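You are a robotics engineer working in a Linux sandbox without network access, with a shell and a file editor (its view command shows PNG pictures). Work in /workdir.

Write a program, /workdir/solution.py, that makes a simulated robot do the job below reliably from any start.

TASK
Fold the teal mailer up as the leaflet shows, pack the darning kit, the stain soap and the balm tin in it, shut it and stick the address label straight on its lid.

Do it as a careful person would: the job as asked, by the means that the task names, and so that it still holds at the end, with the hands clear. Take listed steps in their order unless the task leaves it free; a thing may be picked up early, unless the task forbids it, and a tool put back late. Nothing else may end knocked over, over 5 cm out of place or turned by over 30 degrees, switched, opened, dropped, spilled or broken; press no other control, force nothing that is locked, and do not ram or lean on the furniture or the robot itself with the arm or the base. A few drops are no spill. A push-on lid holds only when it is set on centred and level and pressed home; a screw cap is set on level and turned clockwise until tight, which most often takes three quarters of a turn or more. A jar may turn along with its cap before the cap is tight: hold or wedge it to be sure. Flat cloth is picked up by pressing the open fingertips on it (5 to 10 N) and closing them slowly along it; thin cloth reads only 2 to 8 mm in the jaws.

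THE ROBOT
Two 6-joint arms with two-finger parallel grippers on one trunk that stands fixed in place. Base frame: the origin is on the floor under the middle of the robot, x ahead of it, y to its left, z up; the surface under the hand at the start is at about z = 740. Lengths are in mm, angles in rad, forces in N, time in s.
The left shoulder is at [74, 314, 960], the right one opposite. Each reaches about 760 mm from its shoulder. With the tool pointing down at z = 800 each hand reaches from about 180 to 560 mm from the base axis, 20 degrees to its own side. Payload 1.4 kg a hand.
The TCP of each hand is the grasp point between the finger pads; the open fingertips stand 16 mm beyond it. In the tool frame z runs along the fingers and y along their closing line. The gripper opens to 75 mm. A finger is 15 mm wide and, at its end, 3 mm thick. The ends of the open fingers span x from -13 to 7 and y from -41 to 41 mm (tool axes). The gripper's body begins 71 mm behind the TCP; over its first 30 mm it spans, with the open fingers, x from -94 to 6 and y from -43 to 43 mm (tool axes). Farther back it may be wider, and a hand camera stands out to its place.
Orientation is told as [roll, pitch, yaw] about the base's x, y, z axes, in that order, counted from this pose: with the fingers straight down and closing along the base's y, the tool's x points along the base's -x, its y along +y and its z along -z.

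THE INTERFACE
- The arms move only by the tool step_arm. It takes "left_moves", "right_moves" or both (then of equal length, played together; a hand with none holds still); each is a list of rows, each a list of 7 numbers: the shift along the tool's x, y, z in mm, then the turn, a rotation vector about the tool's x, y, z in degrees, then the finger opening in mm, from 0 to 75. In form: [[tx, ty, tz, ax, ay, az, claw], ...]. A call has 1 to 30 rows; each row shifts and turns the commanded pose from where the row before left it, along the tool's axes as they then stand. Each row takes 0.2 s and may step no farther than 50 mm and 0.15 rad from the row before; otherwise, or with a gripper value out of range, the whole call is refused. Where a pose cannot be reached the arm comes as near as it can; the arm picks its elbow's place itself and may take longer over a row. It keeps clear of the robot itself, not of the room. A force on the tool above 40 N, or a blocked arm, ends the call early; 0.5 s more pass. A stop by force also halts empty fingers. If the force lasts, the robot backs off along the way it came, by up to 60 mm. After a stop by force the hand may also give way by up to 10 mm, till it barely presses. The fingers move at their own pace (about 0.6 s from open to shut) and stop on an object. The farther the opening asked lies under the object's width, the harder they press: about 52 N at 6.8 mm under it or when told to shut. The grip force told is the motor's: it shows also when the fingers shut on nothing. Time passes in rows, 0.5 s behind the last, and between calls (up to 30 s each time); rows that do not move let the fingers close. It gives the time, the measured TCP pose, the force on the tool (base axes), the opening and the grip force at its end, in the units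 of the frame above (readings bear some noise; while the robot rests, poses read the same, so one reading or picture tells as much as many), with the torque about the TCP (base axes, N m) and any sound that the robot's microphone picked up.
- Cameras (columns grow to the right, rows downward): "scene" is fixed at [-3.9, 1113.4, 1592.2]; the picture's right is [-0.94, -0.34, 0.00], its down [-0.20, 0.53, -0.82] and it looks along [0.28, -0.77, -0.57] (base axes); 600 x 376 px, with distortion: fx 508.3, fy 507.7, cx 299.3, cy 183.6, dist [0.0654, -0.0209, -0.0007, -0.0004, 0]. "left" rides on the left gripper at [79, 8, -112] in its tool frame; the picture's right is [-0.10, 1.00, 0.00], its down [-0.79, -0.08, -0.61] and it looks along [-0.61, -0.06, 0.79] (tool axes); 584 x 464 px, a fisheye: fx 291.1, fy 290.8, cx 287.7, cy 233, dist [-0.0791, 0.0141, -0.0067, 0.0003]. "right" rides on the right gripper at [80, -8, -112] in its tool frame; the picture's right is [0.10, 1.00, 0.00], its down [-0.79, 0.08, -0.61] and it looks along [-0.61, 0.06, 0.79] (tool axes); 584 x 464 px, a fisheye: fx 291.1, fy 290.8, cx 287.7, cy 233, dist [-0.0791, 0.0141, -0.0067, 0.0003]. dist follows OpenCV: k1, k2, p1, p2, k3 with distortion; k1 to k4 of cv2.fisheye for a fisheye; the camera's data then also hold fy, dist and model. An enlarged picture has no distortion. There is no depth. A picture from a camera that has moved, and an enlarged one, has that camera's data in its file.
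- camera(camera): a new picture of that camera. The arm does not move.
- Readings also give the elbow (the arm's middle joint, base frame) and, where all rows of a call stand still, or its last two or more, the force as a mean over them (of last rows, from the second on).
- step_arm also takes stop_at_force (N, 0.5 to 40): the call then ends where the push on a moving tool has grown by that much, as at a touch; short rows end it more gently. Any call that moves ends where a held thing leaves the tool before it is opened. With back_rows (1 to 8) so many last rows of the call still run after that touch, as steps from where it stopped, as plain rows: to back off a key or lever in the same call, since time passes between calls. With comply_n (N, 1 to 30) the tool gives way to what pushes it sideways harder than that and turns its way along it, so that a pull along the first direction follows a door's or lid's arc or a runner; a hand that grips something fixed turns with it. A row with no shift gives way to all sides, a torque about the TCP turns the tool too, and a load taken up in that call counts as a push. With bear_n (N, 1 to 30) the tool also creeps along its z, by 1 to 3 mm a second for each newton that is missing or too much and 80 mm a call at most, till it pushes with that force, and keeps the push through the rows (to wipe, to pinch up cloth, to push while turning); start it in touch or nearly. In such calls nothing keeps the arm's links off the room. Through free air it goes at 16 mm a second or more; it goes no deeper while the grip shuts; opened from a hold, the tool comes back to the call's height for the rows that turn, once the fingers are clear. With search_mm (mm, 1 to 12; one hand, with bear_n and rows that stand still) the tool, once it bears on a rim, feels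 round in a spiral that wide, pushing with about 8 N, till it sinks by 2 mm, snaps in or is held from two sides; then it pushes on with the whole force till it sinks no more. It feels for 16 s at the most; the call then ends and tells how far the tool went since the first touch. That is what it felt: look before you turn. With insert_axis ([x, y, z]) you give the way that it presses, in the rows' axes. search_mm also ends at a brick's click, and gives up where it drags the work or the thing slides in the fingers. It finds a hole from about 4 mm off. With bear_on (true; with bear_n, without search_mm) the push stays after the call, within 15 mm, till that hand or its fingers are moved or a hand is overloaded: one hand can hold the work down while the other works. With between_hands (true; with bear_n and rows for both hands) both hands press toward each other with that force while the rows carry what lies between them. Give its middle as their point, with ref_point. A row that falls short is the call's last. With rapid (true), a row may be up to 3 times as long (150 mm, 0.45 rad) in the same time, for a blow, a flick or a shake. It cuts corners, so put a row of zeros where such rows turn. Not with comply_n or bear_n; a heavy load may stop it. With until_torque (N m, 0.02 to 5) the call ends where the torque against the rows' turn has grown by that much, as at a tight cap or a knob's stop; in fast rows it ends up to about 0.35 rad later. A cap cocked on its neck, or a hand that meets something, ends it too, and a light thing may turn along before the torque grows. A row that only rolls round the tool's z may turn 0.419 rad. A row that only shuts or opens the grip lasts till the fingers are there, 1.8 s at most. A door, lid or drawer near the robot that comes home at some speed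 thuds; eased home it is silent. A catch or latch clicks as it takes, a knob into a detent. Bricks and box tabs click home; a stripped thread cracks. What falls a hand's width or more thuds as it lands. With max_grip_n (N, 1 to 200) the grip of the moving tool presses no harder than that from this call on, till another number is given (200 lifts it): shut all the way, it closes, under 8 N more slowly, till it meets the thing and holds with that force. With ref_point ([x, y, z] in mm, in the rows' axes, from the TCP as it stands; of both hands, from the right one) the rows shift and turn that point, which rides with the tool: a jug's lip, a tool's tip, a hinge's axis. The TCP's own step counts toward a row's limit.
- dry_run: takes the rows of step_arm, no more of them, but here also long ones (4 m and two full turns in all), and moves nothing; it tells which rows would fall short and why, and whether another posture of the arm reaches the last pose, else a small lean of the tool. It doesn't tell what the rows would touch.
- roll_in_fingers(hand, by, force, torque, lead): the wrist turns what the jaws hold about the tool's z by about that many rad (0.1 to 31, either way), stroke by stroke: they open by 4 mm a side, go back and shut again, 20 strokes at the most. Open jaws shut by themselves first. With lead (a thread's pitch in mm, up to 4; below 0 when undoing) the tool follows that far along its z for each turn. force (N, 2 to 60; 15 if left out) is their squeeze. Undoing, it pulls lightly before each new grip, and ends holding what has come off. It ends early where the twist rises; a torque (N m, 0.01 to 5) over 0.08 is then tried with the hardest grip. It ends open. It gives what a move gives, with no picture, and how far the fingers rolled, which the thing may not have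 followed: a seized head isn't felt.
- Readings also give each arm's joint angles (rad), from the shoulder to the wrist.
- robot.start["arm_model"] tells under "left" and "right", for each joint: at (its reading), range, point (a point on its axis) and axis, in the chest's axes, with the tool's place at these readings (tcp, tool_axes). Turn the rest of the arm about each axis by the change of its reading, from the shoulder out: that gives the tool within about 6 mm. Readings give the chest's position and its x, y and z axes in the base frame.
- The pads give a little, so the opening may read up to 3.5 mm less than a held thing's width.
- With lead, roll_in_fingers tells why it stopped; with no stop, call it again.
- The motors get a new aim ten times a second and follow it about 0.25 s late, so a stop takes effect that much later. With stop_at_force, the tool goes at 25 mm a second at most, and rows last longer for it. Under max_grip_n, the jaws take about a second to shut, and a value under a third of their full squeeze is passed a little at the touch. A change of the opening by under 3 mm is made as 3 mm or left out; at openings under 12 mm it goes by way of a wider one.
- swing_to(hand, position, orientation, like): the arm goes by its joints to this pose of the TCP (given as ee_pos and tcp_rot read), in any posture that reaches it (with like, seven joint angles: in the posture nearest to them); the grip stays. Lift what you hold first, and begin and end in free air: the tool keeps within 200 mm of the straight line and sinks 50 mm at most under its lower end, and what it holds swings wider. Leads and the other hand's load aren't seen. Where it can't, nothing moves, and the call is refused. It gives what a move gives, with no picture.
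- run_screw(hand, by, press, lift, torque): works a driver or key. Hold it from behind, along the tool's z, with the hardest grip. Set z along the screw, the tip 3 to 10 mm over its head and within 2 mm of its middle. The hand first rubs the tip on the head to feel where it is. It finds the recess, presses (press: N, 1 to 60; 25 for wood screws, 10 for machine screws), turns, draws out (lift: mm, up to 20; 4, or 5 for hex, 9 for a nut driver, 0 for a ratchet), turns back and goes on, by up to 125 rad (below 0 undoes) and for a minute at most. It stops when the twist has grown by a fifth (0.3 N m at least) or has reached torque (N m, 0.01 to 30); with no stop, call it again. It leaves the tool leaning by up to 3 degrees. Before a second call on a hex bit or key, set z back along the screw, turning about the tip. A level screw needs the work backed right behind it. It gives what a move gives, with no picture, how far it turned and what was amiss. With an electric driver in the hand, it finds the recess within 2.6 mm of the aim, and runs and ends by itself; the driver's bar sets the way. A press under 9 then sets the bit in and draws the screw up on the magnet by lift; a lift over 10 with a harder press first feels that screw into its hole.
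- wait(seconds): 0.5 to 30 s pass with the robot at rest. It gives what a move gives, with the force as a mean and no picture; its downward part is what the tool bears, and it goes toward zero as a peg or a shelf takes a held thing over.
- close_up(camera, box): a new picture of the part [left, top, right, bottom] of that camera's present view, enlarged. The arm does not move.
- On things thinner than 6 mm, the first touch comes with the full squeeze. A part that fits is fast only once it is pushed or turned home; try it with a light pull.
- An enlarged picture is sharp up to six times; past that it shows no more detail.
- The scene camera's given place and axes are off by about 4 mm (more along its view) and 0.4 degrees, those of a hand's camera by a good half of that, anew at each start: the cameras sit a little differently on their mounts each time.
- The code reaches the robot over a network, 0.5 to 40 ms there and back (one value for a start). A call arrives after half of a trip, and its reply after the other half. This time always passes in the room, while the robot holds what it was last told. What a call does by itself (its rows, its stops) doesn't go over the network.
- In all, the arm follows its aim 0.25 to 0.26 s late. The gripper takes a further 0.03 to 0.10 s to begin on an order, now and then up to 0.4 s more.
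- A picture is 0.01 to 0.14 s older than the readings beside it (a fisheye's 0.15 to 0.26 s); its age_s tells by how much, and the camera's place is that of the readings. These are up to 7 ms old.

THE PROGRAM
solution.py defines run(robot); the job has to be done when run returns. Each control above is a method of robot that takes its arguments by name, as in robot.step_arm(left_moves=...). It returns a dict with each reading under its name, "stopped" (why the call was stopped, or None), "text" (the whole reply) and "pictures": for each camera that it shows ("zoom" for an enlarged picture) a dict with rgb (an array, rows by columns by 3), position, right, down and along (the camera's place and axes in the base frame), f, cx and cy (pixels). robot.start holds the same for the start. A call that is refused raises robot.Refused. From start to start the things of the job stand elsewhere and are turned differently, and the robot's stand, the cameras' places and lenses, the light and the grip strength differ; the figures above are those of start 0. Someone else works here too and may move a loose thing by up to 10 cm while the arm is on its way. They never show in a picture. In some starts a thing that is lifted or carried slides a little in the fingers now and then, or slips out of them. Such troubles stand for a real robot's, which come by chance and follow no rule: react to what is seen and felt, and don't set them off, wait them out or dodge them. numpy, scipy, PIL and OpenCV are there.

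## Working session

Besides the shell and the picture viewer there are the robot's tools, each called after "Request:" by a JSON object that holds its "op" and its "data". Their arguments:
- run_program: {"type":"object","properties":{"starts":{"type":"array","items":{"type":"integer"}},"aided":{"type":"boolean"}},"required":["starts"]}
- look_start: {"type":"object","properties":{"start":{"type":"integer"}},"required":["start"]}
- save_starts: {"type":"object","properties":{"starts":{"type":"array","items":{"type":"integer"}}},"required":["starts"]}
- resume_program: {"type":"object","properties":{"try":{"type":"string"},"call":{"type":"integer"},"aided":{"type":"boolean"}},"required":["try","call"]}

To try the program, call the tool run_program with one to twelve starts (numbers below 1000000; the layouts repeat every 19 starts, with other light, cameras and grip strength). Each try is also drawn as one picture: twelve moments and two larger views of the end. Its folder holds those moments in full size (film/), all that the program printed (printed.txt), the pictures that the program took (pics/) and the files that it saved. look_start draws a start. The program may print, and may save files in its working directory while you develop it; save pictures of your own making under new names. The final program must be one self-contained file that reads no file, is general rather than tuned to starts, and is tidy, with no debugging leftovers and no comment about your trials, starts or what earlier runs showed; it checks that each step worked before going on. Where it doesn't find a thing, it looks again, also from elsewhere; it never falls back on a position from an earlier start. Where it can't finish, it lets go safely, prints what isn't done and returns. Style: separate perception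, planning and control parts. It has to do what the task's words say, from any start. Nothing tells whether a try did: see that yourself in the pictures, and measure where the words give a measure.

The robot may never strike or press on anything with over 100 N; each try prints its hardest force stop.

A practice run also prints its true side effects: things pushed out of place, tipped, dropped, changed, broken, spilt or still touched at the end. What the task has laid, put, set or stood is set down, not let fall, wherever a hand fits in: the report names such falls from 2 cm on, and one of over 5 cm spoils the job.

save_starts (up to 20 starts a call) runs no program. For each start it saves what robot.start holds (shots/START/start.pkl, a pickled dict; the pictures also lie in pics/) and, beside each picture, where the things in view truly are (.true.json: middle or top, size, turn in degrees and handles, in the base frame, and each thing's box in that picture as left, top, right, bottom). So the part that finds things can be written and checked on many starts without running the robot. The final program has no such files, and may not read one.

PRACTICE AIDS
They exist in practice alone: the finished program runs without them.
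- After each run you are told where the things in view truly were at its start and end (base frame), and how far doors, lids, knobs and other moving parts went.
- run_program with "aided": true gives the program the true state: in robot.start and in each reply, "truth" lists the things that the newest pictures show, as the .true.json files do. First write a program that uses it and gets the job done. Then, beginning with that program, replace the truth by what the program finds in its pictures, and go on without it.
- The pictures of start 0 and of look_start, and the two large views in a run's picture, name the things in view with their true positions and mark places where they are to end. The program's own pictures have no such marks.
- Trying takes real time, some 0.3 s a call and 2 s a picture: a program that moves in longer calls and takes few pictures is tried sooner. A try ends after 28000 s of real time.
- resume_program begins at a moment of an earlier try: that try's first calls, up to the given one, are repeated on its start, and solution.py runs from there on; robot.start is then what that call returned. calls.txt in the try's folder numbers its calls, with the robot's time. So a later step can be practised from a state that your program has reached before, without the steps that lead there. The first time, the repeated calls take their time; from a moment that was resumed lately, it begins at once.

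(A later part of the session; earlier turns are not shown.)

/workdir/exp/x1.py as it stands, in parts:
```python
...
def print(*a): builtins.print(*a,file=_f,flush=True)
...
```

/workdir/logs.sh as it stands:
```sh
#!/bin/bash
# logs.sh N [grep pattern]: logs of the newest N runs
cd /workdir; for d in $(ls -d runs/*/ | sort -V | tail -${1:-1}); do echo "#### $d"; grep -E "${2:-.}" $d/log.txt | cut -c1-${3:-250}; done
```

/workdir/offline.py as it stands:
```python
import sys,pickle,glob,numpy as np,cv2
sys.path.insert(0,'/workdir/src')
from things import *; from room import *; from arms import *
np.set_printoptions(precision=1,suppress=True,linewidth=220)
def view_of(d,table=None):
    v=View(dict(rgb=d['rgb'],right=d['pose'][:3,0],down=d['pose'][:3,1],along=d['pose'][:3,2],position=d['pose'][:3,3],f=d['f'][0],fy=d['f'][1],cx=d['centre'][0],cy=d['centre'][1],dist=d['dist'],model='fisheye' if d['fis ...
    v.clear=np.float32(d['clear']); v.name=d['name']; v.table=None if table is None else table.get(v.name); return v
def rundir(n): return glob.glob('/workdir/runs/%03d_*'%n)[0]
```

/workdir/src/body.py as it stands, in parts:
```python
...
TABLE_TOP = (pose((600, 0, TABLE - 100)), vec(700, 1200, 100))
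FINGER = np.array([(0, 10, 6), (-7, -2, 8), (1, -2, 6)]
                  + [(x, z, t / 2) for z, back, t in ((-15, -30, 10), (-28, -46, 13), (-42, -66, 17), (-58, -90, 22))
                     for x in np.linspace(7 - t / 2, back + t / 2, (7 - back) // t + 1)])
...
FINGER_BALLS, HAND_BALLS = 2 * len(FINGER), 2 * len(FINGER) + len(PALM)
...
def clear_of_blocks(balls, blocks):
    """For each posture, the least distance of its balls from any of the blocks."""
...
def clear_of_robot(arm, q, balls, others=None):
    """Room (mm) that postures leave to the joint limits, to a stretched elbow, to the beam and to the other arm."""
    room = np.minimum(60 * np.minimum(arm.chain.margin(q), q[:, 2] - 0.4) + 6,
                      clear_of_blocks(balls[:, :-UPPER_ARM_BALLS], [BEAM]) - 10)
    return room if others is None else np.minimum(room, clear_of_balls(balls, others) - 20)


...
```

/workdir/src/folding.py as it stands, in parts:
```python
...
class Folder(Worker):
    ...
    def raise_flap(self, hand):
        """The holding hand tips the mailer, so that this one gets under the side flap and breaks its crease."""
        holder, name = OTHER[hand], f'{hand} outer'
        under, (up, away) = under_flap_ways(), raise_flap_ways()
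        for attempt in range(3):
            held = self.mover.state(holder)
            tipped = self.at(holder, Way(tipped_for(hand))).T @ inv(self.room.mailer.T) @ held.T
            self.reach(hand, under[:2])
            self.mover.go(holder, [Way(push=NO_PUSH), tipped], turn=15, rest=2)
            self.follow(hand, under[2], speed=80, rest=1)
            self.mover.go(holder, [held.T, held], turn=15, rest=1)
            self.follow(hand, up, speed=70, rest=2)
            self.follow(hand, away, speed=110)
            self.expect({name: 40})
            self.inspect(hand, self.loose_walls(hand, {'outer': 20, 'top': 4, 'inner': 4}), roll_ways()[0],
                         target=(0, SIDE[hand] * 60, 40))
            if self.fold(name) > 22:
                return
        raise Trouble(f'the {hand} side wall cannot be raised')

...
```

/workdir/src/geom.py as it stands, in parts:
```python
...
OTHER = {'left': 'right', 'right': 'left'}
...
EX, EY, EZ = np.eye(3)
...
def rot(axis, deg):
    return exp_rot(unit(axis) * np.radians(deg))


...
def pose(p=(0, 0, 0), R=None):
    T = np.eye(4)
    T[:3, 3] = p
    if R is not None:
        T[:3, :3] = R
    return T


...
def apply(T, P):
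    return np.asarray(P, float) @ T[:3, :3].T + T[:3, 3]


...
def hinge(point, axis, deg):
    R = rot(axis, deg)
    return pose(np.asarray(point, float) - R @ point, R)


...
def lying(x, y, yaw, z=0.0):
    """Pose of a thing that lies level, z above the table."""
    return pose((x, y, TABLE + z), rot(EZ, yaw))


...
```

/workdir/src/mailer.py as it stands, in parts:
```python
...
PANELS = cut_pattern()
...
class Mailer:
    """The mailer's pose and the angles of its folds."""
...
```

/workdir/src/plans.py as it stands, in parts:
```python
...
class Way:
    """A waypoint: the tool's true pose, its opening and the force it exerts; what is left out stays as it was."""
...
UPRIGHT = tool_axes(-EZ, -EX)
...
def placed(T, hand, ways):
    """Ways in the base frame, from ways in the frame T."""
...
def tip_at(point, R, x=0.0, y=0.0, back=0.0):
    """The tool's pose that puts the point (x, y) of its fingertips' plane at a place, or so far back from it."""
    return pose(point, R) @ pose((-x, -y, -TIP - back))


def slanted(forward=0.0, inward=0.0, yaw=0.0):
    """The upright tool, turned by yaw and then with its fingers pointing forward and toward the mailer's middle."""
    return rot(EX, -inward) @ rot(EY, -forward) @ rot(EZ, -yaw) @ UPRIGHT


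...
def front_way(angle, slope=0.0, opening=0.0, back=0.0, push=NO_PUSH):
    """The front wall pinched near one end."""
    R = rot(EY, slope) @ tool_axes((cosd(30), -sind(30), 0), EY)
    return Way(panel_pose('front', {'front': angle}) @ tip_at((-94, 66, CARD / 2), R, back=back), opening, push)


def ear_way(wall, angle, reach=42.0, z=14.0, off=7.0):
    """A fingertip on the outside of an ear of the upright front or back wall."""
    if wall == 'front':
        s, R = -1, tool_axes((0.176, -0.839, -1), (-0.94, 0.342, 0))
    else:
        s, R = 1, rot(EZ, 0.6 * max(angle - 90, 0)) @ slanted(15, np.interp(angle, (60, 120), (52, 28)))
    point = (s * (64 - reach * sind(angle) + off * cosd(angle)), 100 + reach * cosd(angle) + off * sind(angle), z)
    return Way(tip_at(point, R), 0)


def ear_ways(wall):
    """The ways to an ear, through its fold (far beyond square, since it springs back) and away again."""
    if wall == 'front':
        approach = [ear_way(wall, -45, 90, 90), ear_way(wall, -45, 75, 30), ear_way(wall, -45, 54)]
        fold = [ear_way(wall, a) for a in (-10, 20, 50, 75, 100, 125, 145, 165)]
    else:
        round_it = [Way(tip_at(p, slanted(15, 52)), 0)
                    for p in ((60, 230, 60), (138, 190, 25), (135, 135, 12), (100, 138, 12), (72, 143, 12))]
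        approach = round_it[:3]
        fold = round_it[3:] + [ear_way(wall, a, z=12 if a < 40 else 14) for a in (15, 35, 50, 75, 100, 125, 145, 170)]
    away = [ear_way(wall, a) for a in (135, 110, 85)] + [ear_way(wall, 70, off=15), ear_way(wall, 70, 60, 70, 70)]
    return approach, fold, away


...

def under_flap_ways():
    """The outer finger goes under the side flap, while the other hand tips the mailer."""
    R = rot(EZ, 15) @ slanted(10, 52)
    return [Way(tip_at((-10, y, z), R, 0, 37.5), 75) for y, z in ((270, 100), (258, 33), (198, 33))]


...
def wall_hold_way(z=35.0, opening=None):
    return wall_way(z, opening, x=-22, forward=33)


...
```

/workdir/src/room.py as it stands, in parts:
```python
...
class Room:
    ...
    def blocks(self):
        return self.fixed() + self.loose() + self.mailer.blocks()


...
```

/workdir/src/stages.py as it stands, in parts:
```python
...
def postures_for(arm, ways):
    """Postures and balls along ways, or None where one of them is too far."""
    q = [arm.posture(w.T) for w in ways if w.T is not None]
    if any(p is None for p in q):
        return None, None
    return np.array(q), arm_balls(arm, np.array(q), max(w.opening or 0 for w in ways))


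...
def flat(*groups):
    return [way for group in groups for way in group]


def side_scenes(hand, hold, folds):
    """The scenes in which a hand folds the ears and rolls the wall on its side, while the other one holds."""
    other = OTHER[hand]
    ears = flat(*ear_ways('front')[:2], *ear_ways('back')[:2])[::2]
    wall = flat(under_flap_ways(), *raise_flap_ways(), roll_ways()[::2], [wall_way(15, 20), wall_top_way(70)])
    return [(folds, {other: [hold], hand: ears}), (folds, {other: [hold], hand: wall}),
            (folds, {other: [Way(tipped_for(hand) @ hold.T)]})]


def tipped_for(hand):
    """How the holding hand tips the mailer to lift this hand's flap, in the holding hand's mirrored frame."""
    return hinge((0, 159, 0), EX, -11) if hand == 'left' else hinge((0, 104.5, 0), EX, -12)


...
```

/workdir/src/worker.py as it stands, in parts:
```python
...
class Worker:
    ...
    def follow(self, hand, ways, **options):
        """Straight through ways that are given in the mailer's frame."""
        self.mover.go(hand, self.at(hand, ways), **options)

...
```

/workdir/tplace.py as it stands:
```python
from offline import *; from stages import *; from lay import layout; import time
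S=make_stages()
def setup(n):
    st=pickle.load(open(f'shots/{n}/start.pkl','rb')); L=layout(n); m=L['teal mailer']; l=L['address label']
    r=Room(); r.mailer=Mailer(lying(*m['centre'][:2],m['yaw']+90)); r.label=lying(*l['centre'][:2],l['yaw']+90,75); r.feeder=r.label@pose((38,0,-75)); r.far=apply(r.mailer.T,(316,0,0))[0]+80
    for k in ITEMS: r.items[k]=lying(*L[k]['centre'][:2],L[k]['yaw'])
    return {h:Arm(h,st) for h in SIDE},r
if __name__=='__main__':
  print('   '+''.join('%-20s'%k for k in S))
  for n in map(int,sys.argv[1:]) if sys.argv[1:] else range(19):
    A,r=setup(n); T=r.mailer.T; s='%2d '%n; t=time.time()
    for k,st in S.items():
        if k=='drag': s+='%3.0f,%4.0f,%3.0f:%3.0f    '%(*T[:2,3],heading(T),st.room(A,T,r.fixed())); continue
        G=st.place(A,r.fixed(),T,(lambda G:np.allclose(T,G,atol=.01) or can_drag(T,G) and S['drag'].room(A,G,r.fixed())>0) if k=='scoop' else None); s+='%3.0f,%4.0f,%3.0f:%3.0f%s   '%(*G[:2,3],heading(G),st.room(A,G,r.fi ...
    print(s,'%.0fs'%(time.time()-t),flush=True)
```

Request:
{"op": "resume_program", "data": {"try": "089_start9", "call": 62, "aided": true}}

```text
start 9: the program crashed; ended at 109 s after 0 calls; force stops 0; side effects: care parcel right back ear is still touched; care parcel left back ear is still touched; care parcel right side is still touched; care parcel left side is still touched; picture: runs/090_start9/film.png
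truly, at the start (base frame, mm): teal mailer middle [436.0, 37.0, 741.0], turned -104.0 degrees; darning kit middle [434.0, 381.0, 748.0], turned -53.0 degrees; teal mailer inside top [440.0, 36.0, 743.0], turned -104.0 degrees; stain soap middle [655.0, 276.0, 748.0], turned -172.0 degrees; balm tin middle [629.0, 367.0, 748.0], turned 85.0 degrees; address label middle [432.0, -355.0, 815.0], turned -90.0 degrees; teal mailer left front ear middle [373.0, 185.0, 741.0], turned to -0.0 degrees (shut 90.0, open 0.0); label feeder middle [470.0, -354.0, 777.0], turned -90.0 degrees; teal mailer left wall top middle [478.0, 207.0, 741.0], turned to 0.0 degrees (shut 90.0, open 0.0); teal mailer left inner wall middle [486.0, 243.0, 741.0], turned to 0.0 degrees (shut 90.0, open 0.0); teal mailer left outer wall middle [469.0, 171.0, 741.0], turned to 0.0 degrees (shut 90.0, open 0.0); teal mailer front wall middle [341.0, 60.0, 741.0], turned to 0.0 degrees (shut 90.0, open 0.0); teal mailer right inner wall middle [385.0, -168.0, 741.0], turned to 0.0 degrees (shut 90.0, open 0.0); teal mailer left back ear middle [560.0, 139.0, 741.0], turned to 0.0 degrees (shut 90.0, open 0.0); teal mailer right wall top middle [394.0, -133.0, 741.0], turned to 0.0 degrees (shut 90.0, open 0.0); teal mailer right front ear middle [311.0, -65.0, 741.0], turned to -0.0 degrees (shut 90.0, open 0.0)
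truly, at the end (base frame, mm): teal mailer middle [337.0, 9.0, 742.0], turned -78.0 degrees; darning kit middle [434.0, 381.0, 748.0], turned -53.0 degrees; teal mailer inside top [341.0, 10.0, 743.0], turned -78.0 degrees; stain soap middle [655.0, 276.0, 748.0], turned -172.0 degrees; balm tin middle [629.0, 367.0, 748.0], turned 85.0 degrees; address label middle [432.0, -355.0, 815.0], turned -90.0 degrees; teal mailer right back ear middle [458.0, -97.0, 742.0], turned to -0.0 degrees (shut 90.0, open 0.0); teal mailer left back ear middle [405.0, 155.0, 742.0], turned to -0.0 degrees (shut 90.0, open 0.0); teal mailer left wall top middle [301.0, 180.0, 742.0], turned to 0.1 degrees (shut 90.0, open 0.0); teal mailer right wall top middle [373.0, -162.0, 742.0], turned to 0.0 degrees (shut 90.0, open 0.0); teal mailer right outer wall middle [365.0, -125.0, 741.0], turned to -0.0 degrees (shut 90.0, open 0.0); teal mailer left outer wall middle [308.0, 144.0, 742.0], turned to -0.0 degrees (shut 90.0, open 0.0); teal mailer left inner wall middle [293.0, 216.0, 742.0], turned to 0.0 degrees (shut 90.0, open 0.0); teal mailer right inner wall middle [380.0, -198.0, 742.0], turned to 0.0 degrees (shut 90.0, open 0.0); teal mailer right lid wing middle [552.0, -66.0, 742.0], turned to 0.0 degrees (shut 90.0, open 0.0); teal mailer left lid wing middle [504.0, 164.0, 742.0], turned to 0.0 degrees (shut 90.0, open 0.0)
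truly, parts that move: teal mailer left front ear turns from 90 (shut) to 0 (open) degrees: -0 at the start, -0 to -0 on the way, -0 at the end; teal mailer left wall top turns from 90 (shut) to 0 (open) degrees: 0 at the start, 0 to 0.1 on the way, 0.1 at the end; teal mailer left inner wall turns from 90 (shut) to 0 (open) degrees: 0 at the start, 0 to 0 on the way, 0 at the end; teal mailer left outer wall turns from 90 (shut) to 0 (open) degrees: 0 at the start, 0 to 0 on the way, -0 at the end; teal mailer front wall turns from 90 (shut) to 0 (open) degrees: 0 at the start, 0 to 0 on the way, 0 at the end; teal mailer right inner wall turns from 90 (shut) to 0 (open) degrees: 0 at the start, 0 to 0 on the way, 0 at the end; teal mailer left back ear turns from 90 (shut) to 0 (open) degrees: 0 at the start, 0 to 0 on the way, -0 at the end; teal mailer right wall top turns from 90 (shut) to 0 (open) degrees: 0 at the start, 0 to 0 on the way, 0 at the end
Traceback (most recent call last):
  File "solution.py", line 2339, in run
    s = _load(spy); job = restore(spy, s); first = s['index']; job.mover.take(robot.start); spy.key, spy.kcall = _key(robot.start), spy.calls
  File "solution.py", line 2328, in _load
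    return pickle.load(open(max(('/tmp/states/' + f for f in near), key=os.path.getmtime), 'rb'))
                            ~~~^^^^^^^^^^^^^^^^^^^^^^^^^^^^^^^^^^^^^^^^^^^^^^^^^^^^^^^^^^
ValueError: max() iterable argument is empty
```

```bash
cd /workdir; ./logs.sh 1; head -3 runs/089_start9/calls.txt | cut -c1-200; tail -3 runs/089_start9/calls.txt | cut -c1-200
```

```text
#### runs/090_start9/
1 1.2 s step_arm
2 3.1 s step_arm
3 7.3 s step_arm
155 334.0 s close_up
156 334.0 s camera
157 334.1 s camera
```

```bash
cd /workdir; cat verbose.txt; grep -n "^LAST" hooks.py
```

```text
raise_flap
1:LAST = 9
```

Request:
{"op": "resume_program", "data": {"try": "089_start9", "call": 126, "aided": true}}

```text
start 9: the program ran to its end; ended at 335 s after 30 calls; force stops 0; side effects: care parcel front is still touched; picture: runs/091_start9/film.png
truly, at the start (base frame, mm): teal mailer middle [436.0, 37.0, 741.0], turned -104.0 degrees; darning kit middle [434.0, 381.0, 748.0], turned -53.0 degrees; teal mailer inside top [440.0, 36.0, 743.0], turned -104.0 degrees; stain soap middle [655.0, 276.0, 748.0], turned -172.0 degrees; balm tin middle [629.0, 367.0, 748.0], turned 85.0 degrees; address label middle [432.0, -355.0, 815.0], turned -90.0 degrees; teal mailer left front ear middle [373.0, 185.0, 741.0], turned to -0.0 degrees (shut 90.0, open 0.0); label feeder middle [470.0, -354.0, 777.0], turned -90.0 degrees; teal mailer left wall top middle [478.0, 207.0, 741.0], turned to 0.0 degrees (shut 90.0, open 0.0); teal mailer left inner wall middle [486.0, 243.0, 741.0], turned to 0.0 degrees (shut 90.0, open 0.0); teal mailer left outer wall middle [469.0, 171.0, 741.0], turned to 0.0 degrees (shut 90.0, open 0.0); teal mailer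 front wall middle [341.0, 60.0, 741.0], turned to 0.0 degrees (shut 90.0, open 0.0); teal mailer right inner wall middle [385.0, -168.0, 741.0], turned to 0.0 degrees (shut 90.0, open 0.0); teal mailer left back ear middle [560.0, 139.0, 741.0], turned to 0.0 degrees (shut 90.0, open 0.0); teal mailer right wall top middle [394.0, -133.0, 741.0], turned to 0.0 degrees (shut 90.0, open 0.0); teal mailer right front ear middle [311.0, -65.0, 741.0], turned to -0.0 degrees (shut 90.0, open 0.0)
truly, at the end (base frame, mm): teal mailer middle [395.0, 2.0, 741.0], turned -96.0 degrees; darning kit middle [434.0, 381.0, 748.0], turned -53.0 degrees; teal mailer inside top [399.0, 2.0, 743.0], turned -96.0 degrees; stain soap middle [655.0, 276.0, 748.0], turned -172.0 degrees; balm tin middle [629.0, 367.0, 748.0], turned 85.0 degrees; address label middle [432.0, -355.0, 815.0], turned -90.0 degrees; teal mailer right front ear middle [316.0, -118.0, 774.0], turned to 0.9 degrees (shut 90.0, open 0.0); teal mailer front wall middle [330.0, 10.0, 775.0], turned to 87.6 degrees (shut 90.0, open 0.0); teal mailer right outer wall middle [380.0, -134.0, 742.0], turned to 0.6 degrees (shut 90.0, open 0.0); teal mailer right wall top middle [376.0, -171.0, 742.0], turned to 0.8 degrees (shut 90.0, open 0.0); teal mailer left lid wing middle [464.0, 113.0, 873.0], turned to 6.5 degrees (shut 90.0, open 0.0); teal mailer back wall middle [457.0, -5.0, 776.0], turned to 92.1 degrees (shut 90.0, open 0.0); teal mailer right back ear middle [460.0, -129.0, 775.0], turned to -34.3 degrees (shut 90.0, open 0.0); teal mailer right inner wall middle [372.0, -208.0, 743.0], turned to 0.6 degrees (shut 90.0, open 0.0); teal mailer right lid wing middle [441.0, -121.0, 873.0], turned to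 -0.0 degrees (shut 90.0, open 0.0); teal mailer left front ear middle [369.0, 104.0, 775.0], turned to 92.7 degrees (shut 90.0, open 0.0)
truly, parts that move: teal mailer left front ear turns from 90 (shut) to 0 (open) degrees: -0 at the start, -0 to 156.1 on the way, 92.7 at the end; teal mailer left wall top turns from 90 (shut) to 0 (open) degrees: 0 at the start, 0 to 0.1 on the way, 0.1 at the end; teal mailer left inner wall turns from 90 (shut) to 0 (open) degrees: 0 at the start, 0 to 0 on the way, 0 at the end; teal mailer left outer wall turns from 90 (shut) to 0 (open) degrees: 0 at the start, -0.1 to 0.7 on the way, 0.1 at the end; teal mailer front wall turns from 90 (shut) to 0 (open) degrees: 0 at the start, 0 to 87.8 on the way, 87.6 at the end; teal mailer right inner wall turns from 90 (shut) to 0 (open) degrees: 0 at the start, 0 to 0.7 on the way, 0.6 at the end; teal mailer left back ear turns from 90 (shut) to 0 (open) degrees: 0 at the start, -77.1 to 118.6 on the way, 69.6 at the end; teal mailer right wall top turns from 90 (shut) to 0 (open) degrees: 0 at the start, 0 to 0.9 on the way, 0.8 at the end
```

```bash
cd /workdir; ./logs.sh 1 . 200 | head -24
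```

```text
#### runs/091_start9/
== 7 raise_flap('left',) call 126 t=280 TRUE 414,-10,-10 t0 F85 lfe93 lbe70 lw6
    @1984 c128 l tip[ -1. 239.  68.] lag[1. 1. 4.] a1 w75.0 414,-9,-10 t0 F85 B85 lbe70
    @1985 c129 r tip[-62. -63.  37.] lag[ 3.  1. -0.] a1 w2.8 400,-1,-6 t11 F76 B92 lbe70 lw6
    @1986 c130 l tip[ 25. 171.  51.] lag[-0.  0.  1.] a0 w75.0 400,-1,-6 t11 F76 lfe93 lbe70 lw6
    @1987 c131 r tip[-66. -66.  23.] lag[-2. -8. -9.] a2 w3.1 400,1,-6 t0 F88 lfe93 lbe70 lw6
    @1988 c132 l tip[-10.  55. 132.] lag[-1. -8.  6.] a2 w75.0 400,1,-6 t0 F87 B92 lfe93 lbe70 lw6
    @1989 c133 l tip[  2. 224. 140.] lag[-1. -2.  4.] a0 w75.0 400,1,-6 t0 F87 B92 lw6 rbe-35
  fit1 c135 v1 sup 0.89 n186 err [0.6 0.3 0.7] 0 F88~2/87 B92~1/92 L0~1/? lo4~2/? lt-2~4/? li-1~4/0 14<inspect:1752<raise_flap:1991<_run
    @1984 c137 l tip[ -2. 236.  69.] lag[ 2. -0.  6.] a1 w75.0 400,1,-6 t0 F87 B92 lbe70 rbe-35
    @1985 c138 r tip[-62. -62.  37.] lag[3. 1. 1.] a1 w2.8 399,0,-5 t12 F77 B92 lfe93 lbe70
    @1986 c139 l tip[  0. 178.  51.] lag[0. 1. 1.] a0 w75.0 399,0,-5 t12 F77 lfe93 lbe70 lw6
    @1987 c140 r tip[-66. -66.  22.] lag[ -2. -11. -10.] a2 w3.1 399,-2,-6 t0 F88 lfe93 lbe70 lw6
    @1988 c141 l tip[-30.  63. 132.] lag[-0. -8.  6.] a2 w75.0 399,-2,-6 t0 F88 B92 lfe93 lbe70 lw6
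    @1989 c142 l tip[-30. 232. 139.] lag[-1. -2.  2.] a0 w75.0 399,-2,-6 t0 F88 B92 lw6 rbe-35
  fit2 c144 v1 sup 0.93 n265 err [0.5 0.3 1.2] -0 F88~3/88 B93~1/92 L-1~1/-0 lo1~2/? lt-1~3/? li-1~4/? 14<inspect:1752<raise_flap:1991<_run
    @1984 c146 l tip[ -0. 237.  68.] lag[1. 1. 4.] a1 w75.0 399,-2,-6 t0 F88 B92 lbe70 rbe-35
    @1985 c147 r tip[-60. -63.  36.] lag[ 2.  1. -1.] a1 w2.8 398,-1,-6 t12 F77 B92 lfe93 lbe70
    @1986 c148 l tip[ -2. 174.  50.] lag[-1. -1.  1.] a1 w75.0 398,-1,-6 t12 F77 lfe93 lbe70 lw6
    @1987 c149 r tip[-66. -65.  22.] lag[ -2.  -9. -10.] a2 w3.1 399,-1,-6 t0 F88 lfe93 lbe70 lw6
    @1988 c150 l tip[-30.  60. 133.] lag[-0. -8.  7.] a3 w75.0 399,-1,-6 t0 F88 B92 lfe93 lbe70 lw6
    @1989 c151 l tip[-27. 228. 140.] lag[ 1. -2.  3.] a0 w75.0 399,-1,-6 t0 F88 B92 lw6 rbe-34
  fit3 c153 v1 sup 0.94 n264 err [0.7 0.4 1.2] -0 F88~3/88 B93~1/92 L-1~1/? lo1~2/? lt-1~3/? li-1~4/? 14<inspect:1752<raise_flap:1991<_run
FAIL Trouble('the left side wall cannot be raised') [('raise_flap', 1995)] call 153 TRUE 399,-1,-6 t0 F88 B92 lfe93 lw6 rbe-34
```

```bash
cd /workdir && python3 - <<'E'
p='src/stages.py'; s=open(p).read()
s=s.replace("return hinge((0, 159, 0), EX, -11) if hand == 'left' else","return pose((8, 0, 46)) if hand == 'left' else")
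s=s.replace("wall = flat(under_flap_ways(),","wall = flat(under_flap_ways(hand),")
open(p,'w').write(s)
p='src/plans.py'; s=open(p).read()
s=s.replace('''def under_flap_ways():
    """The outer finger goes under the side flap, while the other hand tips the mailer."""
    R = rot(EZ, 15) @ slanted(10, 52)
    return [Way(tip_at((-10, y, z), R, 0, 37.5), 75) for y, z in ((270, 100), (258, 33), (198, 33))]
''','''def under_flap_ways(hand):
    """The outer finger goes under the side flap, while the other hand tips the mailer."""
    R, (x, low) = rot(EZ, 15) @ slanted(10, 52), ((-28, 12) if hand == 'left' else (-10, 33))
    return [Way(tip_at(p, R, 0, 37.5), 75) for p in ((x, 270, 100), (x, 262, low), (x, 225, low), (-14, 198, 33))]
''')
open(p,'w').write(s)
p='src/folding.py'; s=open(p).read()
s=s.replace("under_flap_ways(), raise","under_flap_ways(hand), raise").replace("self.follow(hand, under[2], speed=80, rest=1)","self.follow(hand, under[2:], speed=80, rest=1)")
open(p,'w').write(s)
E
python3 tplace.py 9 3 17| cut -c1-250; echo "raise_flap roll_wall lock_wall" > verbose.txt; sed -i 's/^LAST = .*/LAST = 14/' hooks.py; python3 build.py dev
```

```text
   drag                scoop               upright             back                front               left                right               pack                tuck                shut                
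 9 436,  37,-14: 46    332,  10, 13: 25    415,   5, 14: 36    425,   5,-20: 22    400,  10, 33: 15    400,  10, -6: 15    393,  68, 13: 13    400, 100,-10: 35    428,  88,-10: 17    402,   0,  0: 17     2s
 3 234, -29,-12: -8    234, -29,-12:  7*   415,   5, 14: 36    425,   5,-20: 22    400,  10, 33: 15    400,  10, -6: 15    390,  38, 10: 13    400, 100,-10: 35    428,  88,-10: 17    402,   0,  0: 17     2s
17 261,  33, 25:-27    261,  33, 25:  2*   406,  40, 15: 14    415,  51,-14: 20    390,  42, 29: 14    395,  38, -7: 18    369, 136, 17:  8    400, 100,-10: 35    428,  88,-10: 17    402,   0,  0: 17     6s
2353 lines
```

Request:
{"op": "resume_program", "data": {"try": "089_start9", "call": 126, "aided": true}}

```text
start 9: the program ran to its end; ended at 495 s after 91 calls; force stops 0; side effects: care parcel left side is still touched; care parcel left inner is still touched; picture: runs/092_start9/film.png
truly, at the start (base frame, mm): teal mailer middle [436.0, 37.0, 741.0], turned -104.0 degrees; darning kit middle [434.0, 381.0, 748.0], turned -53.0 degrees; teal mailer inside top [440.0, 36.0, 743.0], turned -104.0 degrees; stain soap middle [655.0, 276.0, 748.0], turned -172.0 degrees; balm tin middle [629.0, 367.0, 748.0], turned 85.0 degrees; address label middle [432.0, -355.0, 815.0], turned -90.0 degrees; teal mailer left front ear middle [373.0, 185.0, 741.0], turned to -0.0 degrees (shut 90.0, open 0.0); label feeder middle [470.0, -354.0, 777.0], turned -90.0 degrees; teal mailer left wall top middle [478.0, 207.0, 741.0], turned to 0.0 degrees (shut 90.0, open 0.0); teal mailer left inner wall middle [486.0, 243.0, 741.0], turned to 0.0 degrees (shut 90.0, open 0.0); teal mailer left outer wall middle [469.0, 171.0, 741.0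], turned to 0.0 degrees (shut 90.0, open 0.0); teal mailer front wall middle [341.0, 60.0, 741.0], turned to 0.0 degrees (shut 90.0, open 0.0); teal mailer right inner wall middle [385.0, -168.0, 741.0], turned to 0.0 degrees (shut 90.0, open 0.0); teal mailer left back ear middle [560.0, 139.0, 741.0], turned to 0.0 degrees (shut 90.0, open 0.0); teal mailer right wall top middle [394.0, -133.0, 741.0], turned to 0.0 degrees (shut 90.0, open 0.0); teal mailer right front ear middle [311.0, -65.0, 741.0], turned to -0.0 degrees (shut 90.0, open 0.0)
truly, at the end (base frame, mm): teal mailer middle [393.0, 70.0, 742.0], turned -77.0 degrees; darning kit middle [434.0, 381.0, 748.0], turned -53.0 degrees; teal mailer inside top [396.0, 71.0, 743.0], turned -77.0 degrees; stain soap middle [655.0, 276.0, 748.0], turned -172.0 degrees; balm tin middle [629.0, 367.0, 748.0], turned 85.0 degrees; address label middle [432.0, -355.0, 815.0], turned -90.0 degrees; teal mailer left front ear middle [335.0, 159.0, 775.0], turned to 89.6 degrees (shut 90.0, open 0.0); teal mailer left inner wall middle [370.0, 164.0, 777.0], turned to 94.8 degrees (shut 90.0, open 0.0); teal mailer left outer wall middle [369.0, 171.0, 776.0], turned to 89.7 degrees (shut 90.0, open 0.0); teal mailer left wall top middle [369.0, 167.0, 810.0], turned to 85.5 degrees (shut 90.0, open 0.0); teal mailer right wall top middle [416.0, -28.0, 810.0], turned to 89.2 degrees (shut 90.0, open 0.0); teal mailer left back ear middle [404.0, 176.0, 775.0], turned to 89.6 degrees (shut 90.0, open 0.0); teal mailer right lid wing middle [486.0, -29.0, 873.0], turned to -1.2 degrees (shut 90.0, open 0.0); teal mailer right inner wall middle [415.0, -24.0, 776.0], turned to 90.2 degrees (shut 90.0, open 0.0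); teal mailer right outer wall middle [417.0, -31.0, 776.0], turned to 89.6 degrees (shut 90.0, open 0.0); teal mailer right front ear middle [381.0, -36.0, 775.0], turned to 89.6 degrees (shut 90.0, open 0.0)
truly, parts that move: teal mailer left front ear turns from 90 (shut) to 0 (open) degrees: -0 at the start, -0 to 92.8 on the way, 89.6 at the end; teal mailer left wall top turns from 90 (shut) to 0 (open) degrees: 0 at the start, 0 to 85.9 on the way, 85.5 at the end; teal mailer left inner wall turns from 90 (shut) to 0 (open) degrees: 0 at the start, 0 to 113.3 on the way, 94.8 at the end; teal mailer left outer wall turns from 90 (shut) to 0 (open) degrees: 0 at the start, 0 to 90.4 on the way, 89.7 at the end; teal mailer front wall turns from 90 (shut) to 0 (open) degrees: 0 at the start, 0 to 88.1 on the way, 86.9 at the end; teal mailer right inner wall turns from 90 (shut) to 0 (open) degrees: 0 at the start, 0 to 103.7 on the way, 90.2 at the end; teal mailer left back ear turns from 90 (shut) to 0 (open) degrees: 0 at the start, 0 to 90 on the way, 89.6 at the end; teal mailer right wall top turns from 90 (shut) to 0 (open) degrees: 0 at the start, 0 to 98 on the way, 89.2 at the end
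```

```bash
cd /workdir; ./logs.sh 1 . 170 | head -90
```

```text
#### runs/092_start9/
== 7 raise_flap('left',) call 126 t=280 TRUE 414,-10,-10 t0 F85 lfe93 lbe70 lw6
    @1984 c128 l tip[-19. 244.  47.] lag[1. 1. 4.] a1 w75.0 414,-10,-10 t0 F85 B85 rbe-34
    @1985 c129 r tip[-60. -64.  48.] lag[ 1. -2. -3.] a1 w2.8 405,4,-6 t21 F68 B90 lfe93 lbe70
    @1986 c130 l tip[ 15. 197.  34.] lag[ 6. 17. -5.] a4 w75.0 402,-10,-9 t19 F70 lfe93 lbe70 lw6 lo7 lt6 li5
    @1987 c131 r tip[-66. -65.  22.] lag[ -1. -13.  -9.] a4 w3.4 402,-9,-9 t0 F88 lfe93 lbe70 lw6 lo14 lt8 li7
    @1988 c132 l tip[-14.  67. 131.] lag[ 1. -5.  4.] a2 w75.0 401,-8,-9 t0 F88 lfe93 lbe89 lw6 lo86 lt6 li6
    @1989 c133 l tip[-12. 232. 140.] lag[-2. -2.  4.] a0 w75.0 401,-8,-9 t0 F88 B81 lw6 rbe-34
  fit1 c135 v1 sup 0.94 n223 err [2.9 0.1 0.3] 1 F89~1/88 B82~1/81 L-2~2/? lo41~1/? lt0~3/1 li0~3/1 14<inspect:1752<raise_flap:1991<_run
== 8 roll_wall('left',) call 134 t=299 TRUE 401,-8,-9 t0 F88 B81 lw6 rbe-34
    @2000 c137 l tip[-15.  93.  35.] lag[3. 0. 6.] a1 w35.8 401,-8,-9 t0 F87 B83 lfe91 lbe89 lo89 lt76 li77
    @2001 c138 l tip[-15.  98.  33.] lag[2. 0. 2.] a1 w8.4 401,-9,-8 t0 F87 lfe90 lbe90 lw6 lo90 lt67 li113
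== 9 lock_wall('left',) call 138 t=313 TRUE 401,-9,-8 t0 F87 lfe90 lbe90 lw6 lo90 lt67 li113
    @2018 c140 l tip[-15.  94.  35.] lag[ 3. -4.  7.] a1 w20.4 401,-9,-8 t0 F87 lfe90 lbe89 lw6 lo89 lt65 li100
    @2019 c141 l tip[-14.  98.  34.] lag[3. 0. 5.] a1 w9.0 401,-9,-8 t0 F87 lfe90 lbe90 lw6 lo90 lt70 li110
    @2021 c142 l tip[-15. 100.  18.] lag[2. 2. 0.] a0 w9.4 401,-9,-8 t0 F87 B84 lfe90 lbe90 lo90 lt72 li108
    @2018 c143 l tip[-16.  99.  26.] lag[ 1.  1. -2.] a0 w19.4 401,-9,-8 t0 F87 B84 lfe90 lbe90 lo90 lt72 li107
    @2019 c144 l tip[-17.  98.  26.] lag[-0. -0. -1.] a0 w8.6 401,-9,-8 t0 F87 B84 lfe90 lbe90 lo90 lt72 li108
    @2021 c145 l tip[-19.  99.  26.] lag[-1.  1.  8.] a0 w8.6 401,-9,-8 t0 F87 B84 lfe90 lbe90 lo90 lt72 li108
    @2018 c146 l tip[-19.  96.  26.] lag[-2. -3. -3.] a1 w19.7 401,-9,-8 t0 F87 B84 lfe90 lbe90 lo89 lt65 li104
    @2019 c147 l tip[-19.  99.  25.] lag[-2.  1. -3.] a0 w9.1 401,-9,-8 t0 F87 B84 lfe90 lbe90 lo90 lt69 li111
    @2021 c148 l tip[-20. 100.  15.] lag[-3.  2. -4.] a1 w9.4 401,-9,-8 t0 F87 B84 lfe90 lbe90 lo90 lt75 li105
    @2018 c149 l tip[-19.  98.  27.] lag[-2.  0. -1.] a0 w20.2 401,-9,-8 t0 F87 B84 lfe90 lbe90 lo90 lt73 li106
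    @2019 c150 l tip[-18.  99.  29.] lag[-1.  1.  1.] a0 w9.1 401,-9,-8 t0 F87 lfe90 lbe90 lw6 lo90 lt73 li107
    @2021 c151 l tip[-18. 100.  20.] lag[-1.  2.  1.] a0 w9.4 401,-9,-8 t0 F87 B84 lfe90 lbe90 lo90 lt75 li105
    @2018 c152 l tip[-19.  99.  27.] lag[-2.  1. -1.] a0 w19.4 401,-9,-8 t0 F87 lfe90 lbe90 lw6 lo90 lt74 li106
    @2019 c153 l tip[-17.  99.  29.] lag[-0.  1.  1.] a0 w9.0 401,-9,-8 t0 F87 lfe90 lbe90 lw6 lo90 lt74 li106
    @2021 c154 l tip[-19.  99.  28.] lag[-2.  1. 10.] a0 w9.0 401,-9,-8 t0 F87 lfe90 lbe90 lw6 lo90 lt74 li106
    @2018 c155 l tip[-18.  98.  28.] lag[-1. -0. -1.] a0 w20.0 401,-9,-8 t0 F87 B84 lfe90 lbe90 lo90 lt72 li107
    @2019 c156 l tip[-19.  98.  28.] lag[-2.  0. -0.] a0 w9.1 401,-9,-8 t0 F87 lfe90 lbe90 lw6 lo90 lt72 li108
    @2021 c157 l tip[-20.  99.  19.] lag[-3.  1.  1.] a0 w9.4 401,-9,-8 t0 F87 B84 lfe90 lbe90 lo90 lt74 li106
    @2024 c158 l tip[-19. 100.  20.] lag[0. 0. 0.] a0 w29.9 401,-9,-8 t0 F87 B84 lfe90 lbe90 lo90 lt73 li106
    @2025 c159 l tip[-1. 95. 85.] lag[ 1. -0.  6.] a0 w0.0 401,-9,-8 t0 F87 lfe90 lbe90 lw6 lo90 lt73 li106
    @2027 c160 l tip[-5. 97. 73.] lag[-3.  2.  3.] a1 w0.0 401,-9,-8 t0 F87 lfe90 lbe90 lw6 lo90 lt76 li104
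    heard: click, click _move:42<lock_wall:2027<_run_code:88<_run_module_as_main:203
    @2027 c161 l tip[-6. 98. 72.] lag[-3.  2.  2.] a1 w0.0 401,-9,-8 t0 F88 lfe90 lbe90 lw6 lo90 lt80 li99
    @2027 c162 l tip[-7. 99. 70.] lag[-5.  4.  0.] a1 w0.0 401,-9,-8 t0 F88 lfe90 lbe90 lw6 lo90 lt86 li94
    @2028 c163 l tip[ -3.  95. 108.] lag[-1. -0. -1.] a0 w0.0 401,-9,-8 t0 F88 lfe90 lbe90 lw6 lo90 lt85 li94
== 10 change_hands call 163 t=366 TRUE 401,-9,-8 t0 F88 lfe90 lbe90 lw6 lo90 lt85 li94
  fit2 c165 v1 sup 0.90 n240 err [-0.3  1.9 -0.5] -1 B87~2/88 L3~3/? 14<inspect:1752<hold_wall:2035<chang
  fit3 c167 v1 sup 0.84 n189 err [ 2.4  2.  -1. ] -1  14<approach:1763<hold_wall:2036<chan
  pinch left 8.8 True
== 11 fold_ears('right',) call 172 t=384 TRUE 400,54,12 t2 F88 B88 lfe90 lbe90 lw6 lo90 lt85 li95
  fit4 c174 v1 sup 0.95 n238 err [ 0.6  1.2 -2.3] 2 F87~1/88 B90~2/88 L-0~2/-0 rbe-38~2/? 14<inspect:1752<fold_ears:1962<_run_
   weak c181 v1 sup 0.84 [0.4 1.1 0.2]
  fit5 c183 v2 sup 0.80 n326 err [-0.2  5.2 -2.5] 1 F90~1/88 B88~1/88 L2~1/? rfe82~25/91 14<inspect:1752<fold_ears:1971<_run_
  fit6 c190 v1 sup 0.92 n241 err [ 3.5 -1.8 -1.9] 0 F90~2/88 B91~1/? L-3~1/? rbe82~25/? 14<inspect:1752<fold_ears:1971<_run_
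== 12 raise_flap('right',) call 189 t=436 TRUE 402,62,14 t1 F88 lfe90 lbe90 lw6 lo90 lt86 li95 rfe78
    @1984 c192 r tip[   1. -243.   66.] lag[ 1. -1.  5.] a1 w75.0 402,62,14 t1 F88 B88 lfe90 lbe90 lw6 lo90 lt86 li95
    @1985 c193 l tip[-15. 104.  17.] lag[ 5. -2.  5.] a1 w8.8 395,68,13 t11 F88 lfe90 lbe90 lw6 lo90 lt86 li95
    @1986 c194 r tip[   3. -184.   41.] lag[-2. -0. -2.] a0 w75.0 395,68,13 t12 F88 lfe90 lbe90 lo90 lt86 li95 rfe78
    @1987 c195 l tip[-18. 100.  34.] lag[ 1. -1.  3.] a1 w8.6 395,66,13 t2 lfe90 lbe90 lo90 lt86 li95 rfe78 rbe82 ro13 rt7 ri6
    @1988 c196 r tip[-20. -70. 126.] lag[1. 5. 2.] a2 w75.0 396,66,13 t2 F87 lfe90 lbe90 lo90 lt86 li95 rfe89 rt6 ri5
    @1989 c197 r tip[ -18. -235.  138.] lag[-1.  2.  3.] a0 w75.0 396,66,13 t1 F87 B88 lfe90 lbe90 lw6 lo90 lt86 li95
  fit7 c199 v1 sup 0.95 n276 err [ 3.1  0.9 -0.4] 0 F88~2/87 B90~1/88 L-3~2/? ro40~1/? rt1~3/1 ri1~3/1 14<inspect:1752<raise_flap:1991<_run
== 13 roll_wall('right',) call 198 t=454 TRUE 396,66,13 t1 F87 B88 lfe90 lbe90 lw6 lo90 lt86 li95
    @2000 c201 r tip[-13. -95.  35.] lag[ 2. -2.  6.] a1 w36.0 395,66,13 t0 lfe90 lbe90 lo90 lt85 li95 rfe90 rbe90 ro89 rt98 ri50
    @2001 c202 r tip[-14. -97.  36.] lag[2. 0. 5.] a1 w14.0 396,67,13 t1 lfe90 lbe90 lo90 lt85 li95 rfe90 rbe90 ro90 rt75 ri95
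    @2005 c203 r tip[-13. -95.  27.] lag[ 5.  2. 12.] a1 w21.2 396,67,14 t0 lfe90 lbe90 lo90 lt85 li95 rfe90 rbe90 ro89 rt82 ri83
   STOP call 204 stopped in row 1 (right hand): the held thing left the tool; the commanded pose is now the measured one [] _move:42<pinch:1710<_pinch:30<roll_wall:2006<_
    @2006 c205 r tip[-16. -99.  26.] lag[ 3. -1. 10.] a1 w8.6 397,68,14 t0 lfe90 lbe90 lo90 lt86 li95 rfe90 rbe90 ro90 rt77 ri104
  pinch right 8.6 True
== 14 lock_wall('right',) call 205 t=472 TRUE 397,68,14 t0 lfe90 lbe90 lo90 lt86 li95 rfe90 rbe90 ro90 rt77 ri104
    @2018 c207 r tip[ -21. -100.   24.] lag[-2. -1. -5.] a1 w19.6 397,68,14 t0 lfe90 lbe90 lo90 lt86 li95 rfe90 rbe90 ro90 rt78 ri102
    @2019 c208 r tip[-20. -99.  27.] lag[-1. -1. -2.] a0 w8.9 397,68,14 t0 lfe90 lbe90 lo90 lt86 li95 rfe90 rbe90 ro90 rt78 ri102
    @2021 c209 r tip[ -20. -100.   25.] lag[-2. -1.  5.] a1 w8.9 397,68,13 t0 lfe90 lbe90 lo90 lt86 li95 rfe90 rbe90 ro90 rt79 ri102
    heard: click, click _move:42<lock_wall:2018<_run_code:88<_run_module_as_main:203
    @2018 c210 r tip[ -21. -100.   24.] lag[-4. -1. -5.] a1 w20.0 397,68,13 t0 lfe90 lbe90 lo90 lt86 li95 rfe90 rbe90 ro90 rt80 ri99
    @2019 c211 r tip[ -20. -101.   25.] lag[-2. -2. -3.] a1 w9.2 397,68,13 t0 lfe90 lbe90 lo90 lt86 li95 rfe90 rbe90 ro90 rt80 ri100
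    @2024 c212 r tip[ -20. -101.   25.] lag[-0.  0. -0.] a0 w29.6 397,68,13 t0 lfe90 lbe90 lo90 lt86 li95 rfe90 rbe90 ro90 rt80 ri99
    @2025 c213 r tip[ -1. -95.  83.] lag[2. 1. 4.] a1 w0.0 397,68,13 t0 lfe90 lbe90 lo90 lt86 li95 rfe90 rbe90 ro90 rt80 ri99
    @2027 c214 r tip[-10. -99.  69.] lag[-7. -3. -2.] a2 w0.0 397,68,13 t0 lfe90 lbe90 lo90 lt86 li95 rfe90 rbe90 ro90 rt80 ri99
    @2027 c215 r tip[-11. -99.  68.] lag[-8. -3. -4.] a2 w0.0 397,68,13 t0 lfe90 lbe90 lo90 lt86 li95 rfe90 rbe90 ro90 rt80 ri99
    @2027 c216 r tip[ -13. -100.   66.] lag[-10.  -4.  -6.] a3 w0.0 397,68,13 t0 lfe90 lbe90 lo90 lt86 li95 rfe90 rbe90 ro90 rt89 ri90
    @2028 c217 r tip[ -5. -96. 106.] lag[-2.  0. -5.] a0 w0.0 397,68,13 t0 lfe90 lbe90 lo90 lt86 li95 rfe90 ro90 rt89 ri90
== END call 217 t=495 cpu 4 TRUE 397,68,13 t0 lfe90 lbe90 lo90 lt86 li95 rfe90 ro90 rt89 ri90
```

```bash
cd /workdir && cat > /tmp/r.py <<'E'
import sys; sys.path.insert(0,'/workdir')
from tplace import *
from scipy.optimize import minimize
A,r=setup(9); names=list(PANELS)
def evalw(hand,T,hold,ways,a):
    o=OTHER[hand]
    ob=postures_for(A[o],placed(T,o,[hold]))[1]
    q,b=postures_for(A[hand],placed(T,hand,ways))
    if q is None: return np.full(4,-300.)
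    bl=Mailer(T,{'back':90,'front':88,hand+' front ear':90}).blocks()
    return np.array([clear_of_robot(A[hand],q,b,ob).min(), clear_of_blocks(b,[bl[names.index(n)] for n in ('back','lid',hand+' wing')]).min(), clear_of_blocks(b,[bl[names.index(n)] for n in ('front',hand+' front ear')]).min(), clear_of_blocks(b[:,[i for i in range(b.shape[1]) if i%len(FINGER)>2 or i>=FINGER_BALLS]],[TABLE_TOP]).min()])
TL=lying(402,0,-7)
for a in (50,75,100,125,145,170): print(a,evalw('left',TL,front_way(90),[ear_way('back',a)],a))
def way(a,x,reach=42):
    return Way(tip_at(apply(ear_way('back',a,reach).T,(0,0,16)),rot(EY,-x[1])@rot(EX,-x[2])@rot(EZ,x[0])@UPRIGHT),0)
rng=np.random.default_rng(0)
for a in (90,110,130,150,165):
  for lo,hi in ((-5,100),(-130,-50)):
    best=(-999,)
    for k in range(700):
        x=np.array([rng.uniform(lo,hi),rng.uniform(0,50),rng.uniform(0,55)]) if k<350 else np.clip(best[1]+rng.normal(size=3)*4,(lo,0,0),(hi,50,55))
        e=evalw('left',TL,front_way(90),[way(a,x)],a)
        if e.min()>best[0]: best=(e.min(),x,e)
    print(a,'yaw,fw,in',best[1],best[2])
E
python3 /tmp/r.py
```

```text
50 [44.9 22.6 46.9 23.8]
75 [52.3  5.4 28.9 26.4]
100 [ 67.1 -13.4  14.6  30.3]
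125 [ 67.3 -15.4   1.6  33. ]
145 [ 39.9 -13.3  -3.2  33. ]
170 [  3.7 -14.1   6.   33. ]
90 yaw,fw,in [41.7 21.5 45.4] [50.6 21.4 21.3 22. ]
90 yaw,fw,in [-115.7    4.6   53.4] [15.5 20.9 14.7 16.1]
110 yaw,fw,in [52.3 21.1 47.8] [48.4 17.4 16.1 16.1]
110 yaw,fw,in [-57.1  25.7  46.7] [53.9 10.8 10.  10.9]
130 yaw,fw,in [51.1 39.1 53.5] [43.3 13.8 13.6 13.4]
130 yaw,fw,in [-105.1   16.3    3.9] [11.6 13.4 10.8 37.2]
150 yaw,fw,in [58.3 50.  50.6] [45.2 11.  11.2 12.6]
150 yaw,fw,in [-76.7  22.7  14.1] [13.  12.4 12.2 34.7]
165 yaw,fw,in [73.1 47.8 42.6] [46.8  8.3  7.   7.4]
165 yaw,fw,in [-50.   41.5   9.7] [14.3 12.9 13.1 29. ]
```

```bash
cd /workdir && python3 - <<'E'
p='src/plans.py'; s=open(p).read()
s=s.replace('''        s, R = 1, rot(EZ, 0.6 * max(angle - 90, 0)) @ slanted(15, np.interp(angle, (60, 120), (52, 28)))
''','''        yaw, forward, inward = (np.interp(angle, (35, 90, 110, 130, 150, 165), values) for values in (
            (0, 42, 52, 54, 60, 72), (15, 21, 24, 38, 48, 48), (52, 46, 48, 52, 50, 43)))
        s, R = 1, rot(EY, -forward) @ slanted(0, inward, -yaw)
''')
s=s.replace("for a in (15, 35, 50, 75, 100, 125, 145, 170)]","for a in (15, 35, 50, 75, 100, 125, 145, 162)]")
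open(p,'w').write(s)
s=open('/tmp/r.py').read(); s=s[:s.index("for a in (50,75")]+'''
for hand,T,hold in (('left',TL,front_way(90)),('right',lying(396,66,13),wall_hold_way())):
  for a in (15,35,50,75,100,125,145,162):
    w=ear_way('back',a); q,b=postures_for(A[hand],placed(T,hand,[w])); ear=Mailer(T,{'back':90,hand+' back ear':a}).blocks()[names.index(hand+' back ear')]
    d=np.array([clear_of_blocks(b[:,[i]],[ear])[0] for i in range(b.shape[1])])
    print(hand,a,evalw(hand,T,hold,[w],a),'ear',d.argmin(),d.min().round(1))
ap,fo,aw=ear_ways('back')
print([evalw('left',TL,front_way(90),[w],0).min().round() for w in ap+fo+aw])
'''
open('/tmp/r.py','w').write(s)
E
python3 /tmp/r.py; python3 tplace.py 9 7 16 17 4| cut -c1-250
```

```text
left 15 [42.8 26.2 72.  23.7] ear 24 -1.2
left 35 [42.9 21.2 58.3 23.7] ear 22 0.5
left 50 [44.6 21.  47.3 24.4] ear 22 1.4
left 75 [47.7 20.3 29.7 23.8] ear 22 2.5
left 100 [49.  21.2 17.8 19.6] ear 22 3.1
left 125 [45.7 16.4 12.6 13.3] ear 22 3.6
left 145 [47.9 11.3 11.8 11.5] ear 22 3.6
left 162 [46.9  8.1  4.6  8.3] ear 22 3.0
right 15 [43.5 26.3 72.  23.7] ear 2 -1.2
right 35 [43.7 21.2 58.3 23.7] ear 0 0.5
right 50 [45.5 21.1 47.3 24.4] ear 0 1.4
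right 75 [48.9 20.3 29.7 23.7] ear 0 2.5
right 100 [50.5 21.2 17.8 19.5] ear 0 3.1
right 125 [47.9 16.3 12.6 13.2] ear 0 3.6
right 145 [50.5 11.2 11.8 11.4] ear 0 3.6
right 162 [48.7  8.   4.5  8.3] ear 0 2.9
[np.float64(42.0), np.float64(35.0), np.float64(22.0), np.float64(22.0), np.float64(22.0), np.float64(22.0), np.float64(22.0), np.float64(21.0), np.float64(20.0), np.float64(18.0), np.float64(13.0), np.float64(11.0), np.float64(5.0), np.float64(12.0), np.float64(16.0), np.float64(21.0), np.float64(25.0), np.float64(45.0)]
   drag                scoop               upright             back                front               left                right               pack                tuck                shut                
 9 436,  37,-14: 46    332,  10, 13: 25    415,   5, 14: 36    425,   5,-20: 22    400,  10, 33: 15    400,  10, -6: 15    393,  68, 13: 13    400, 100,-10: 35    428,  88,-10: 17    402,   0,  0: 17     2s
 7 406,  30, 20:-12    332,  10, 13: 15    400,   7,  8: 15    425,   5,-20: 22    361,  21, 22: 16    400,  10, -6: 16    359, 127, 14:  4    400, 100,-10: 35    428,  88,-10: 18    402,   0,  0: 17     3s
16 356, 133,-19: 41    284,  27,  2: 15    403,  10, 12: 14    425,   5,-20: 22    366,   7, 22: 14    400,  10, -6: 15    366, 131, 15:  5    400, 100,-10: 35    428,  88,-10: 17    402,   0,  0: 17     4s
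17 261,  33, 25:-27    261,  33, 25:  2*   406,  40, 15: 14    415,  51,-14: 20    390,  42, 29: 14    395,  38, -7: 18    369, 136, 17:  8    400, 100,-10: 35    428,  88,-10: 17    402,   0,  0: 17     6s
 4 416,  38, 23: 23    332,  10, 13: 25    412,  31, 17: 14    385,  10,-20: 20    394,  20, 35: 14    395,  14, -5: 14    368,  96, 14:  8    400, 100,-10: 35    428,  88,-10: 17    402,   0,  0: 17     6s
```

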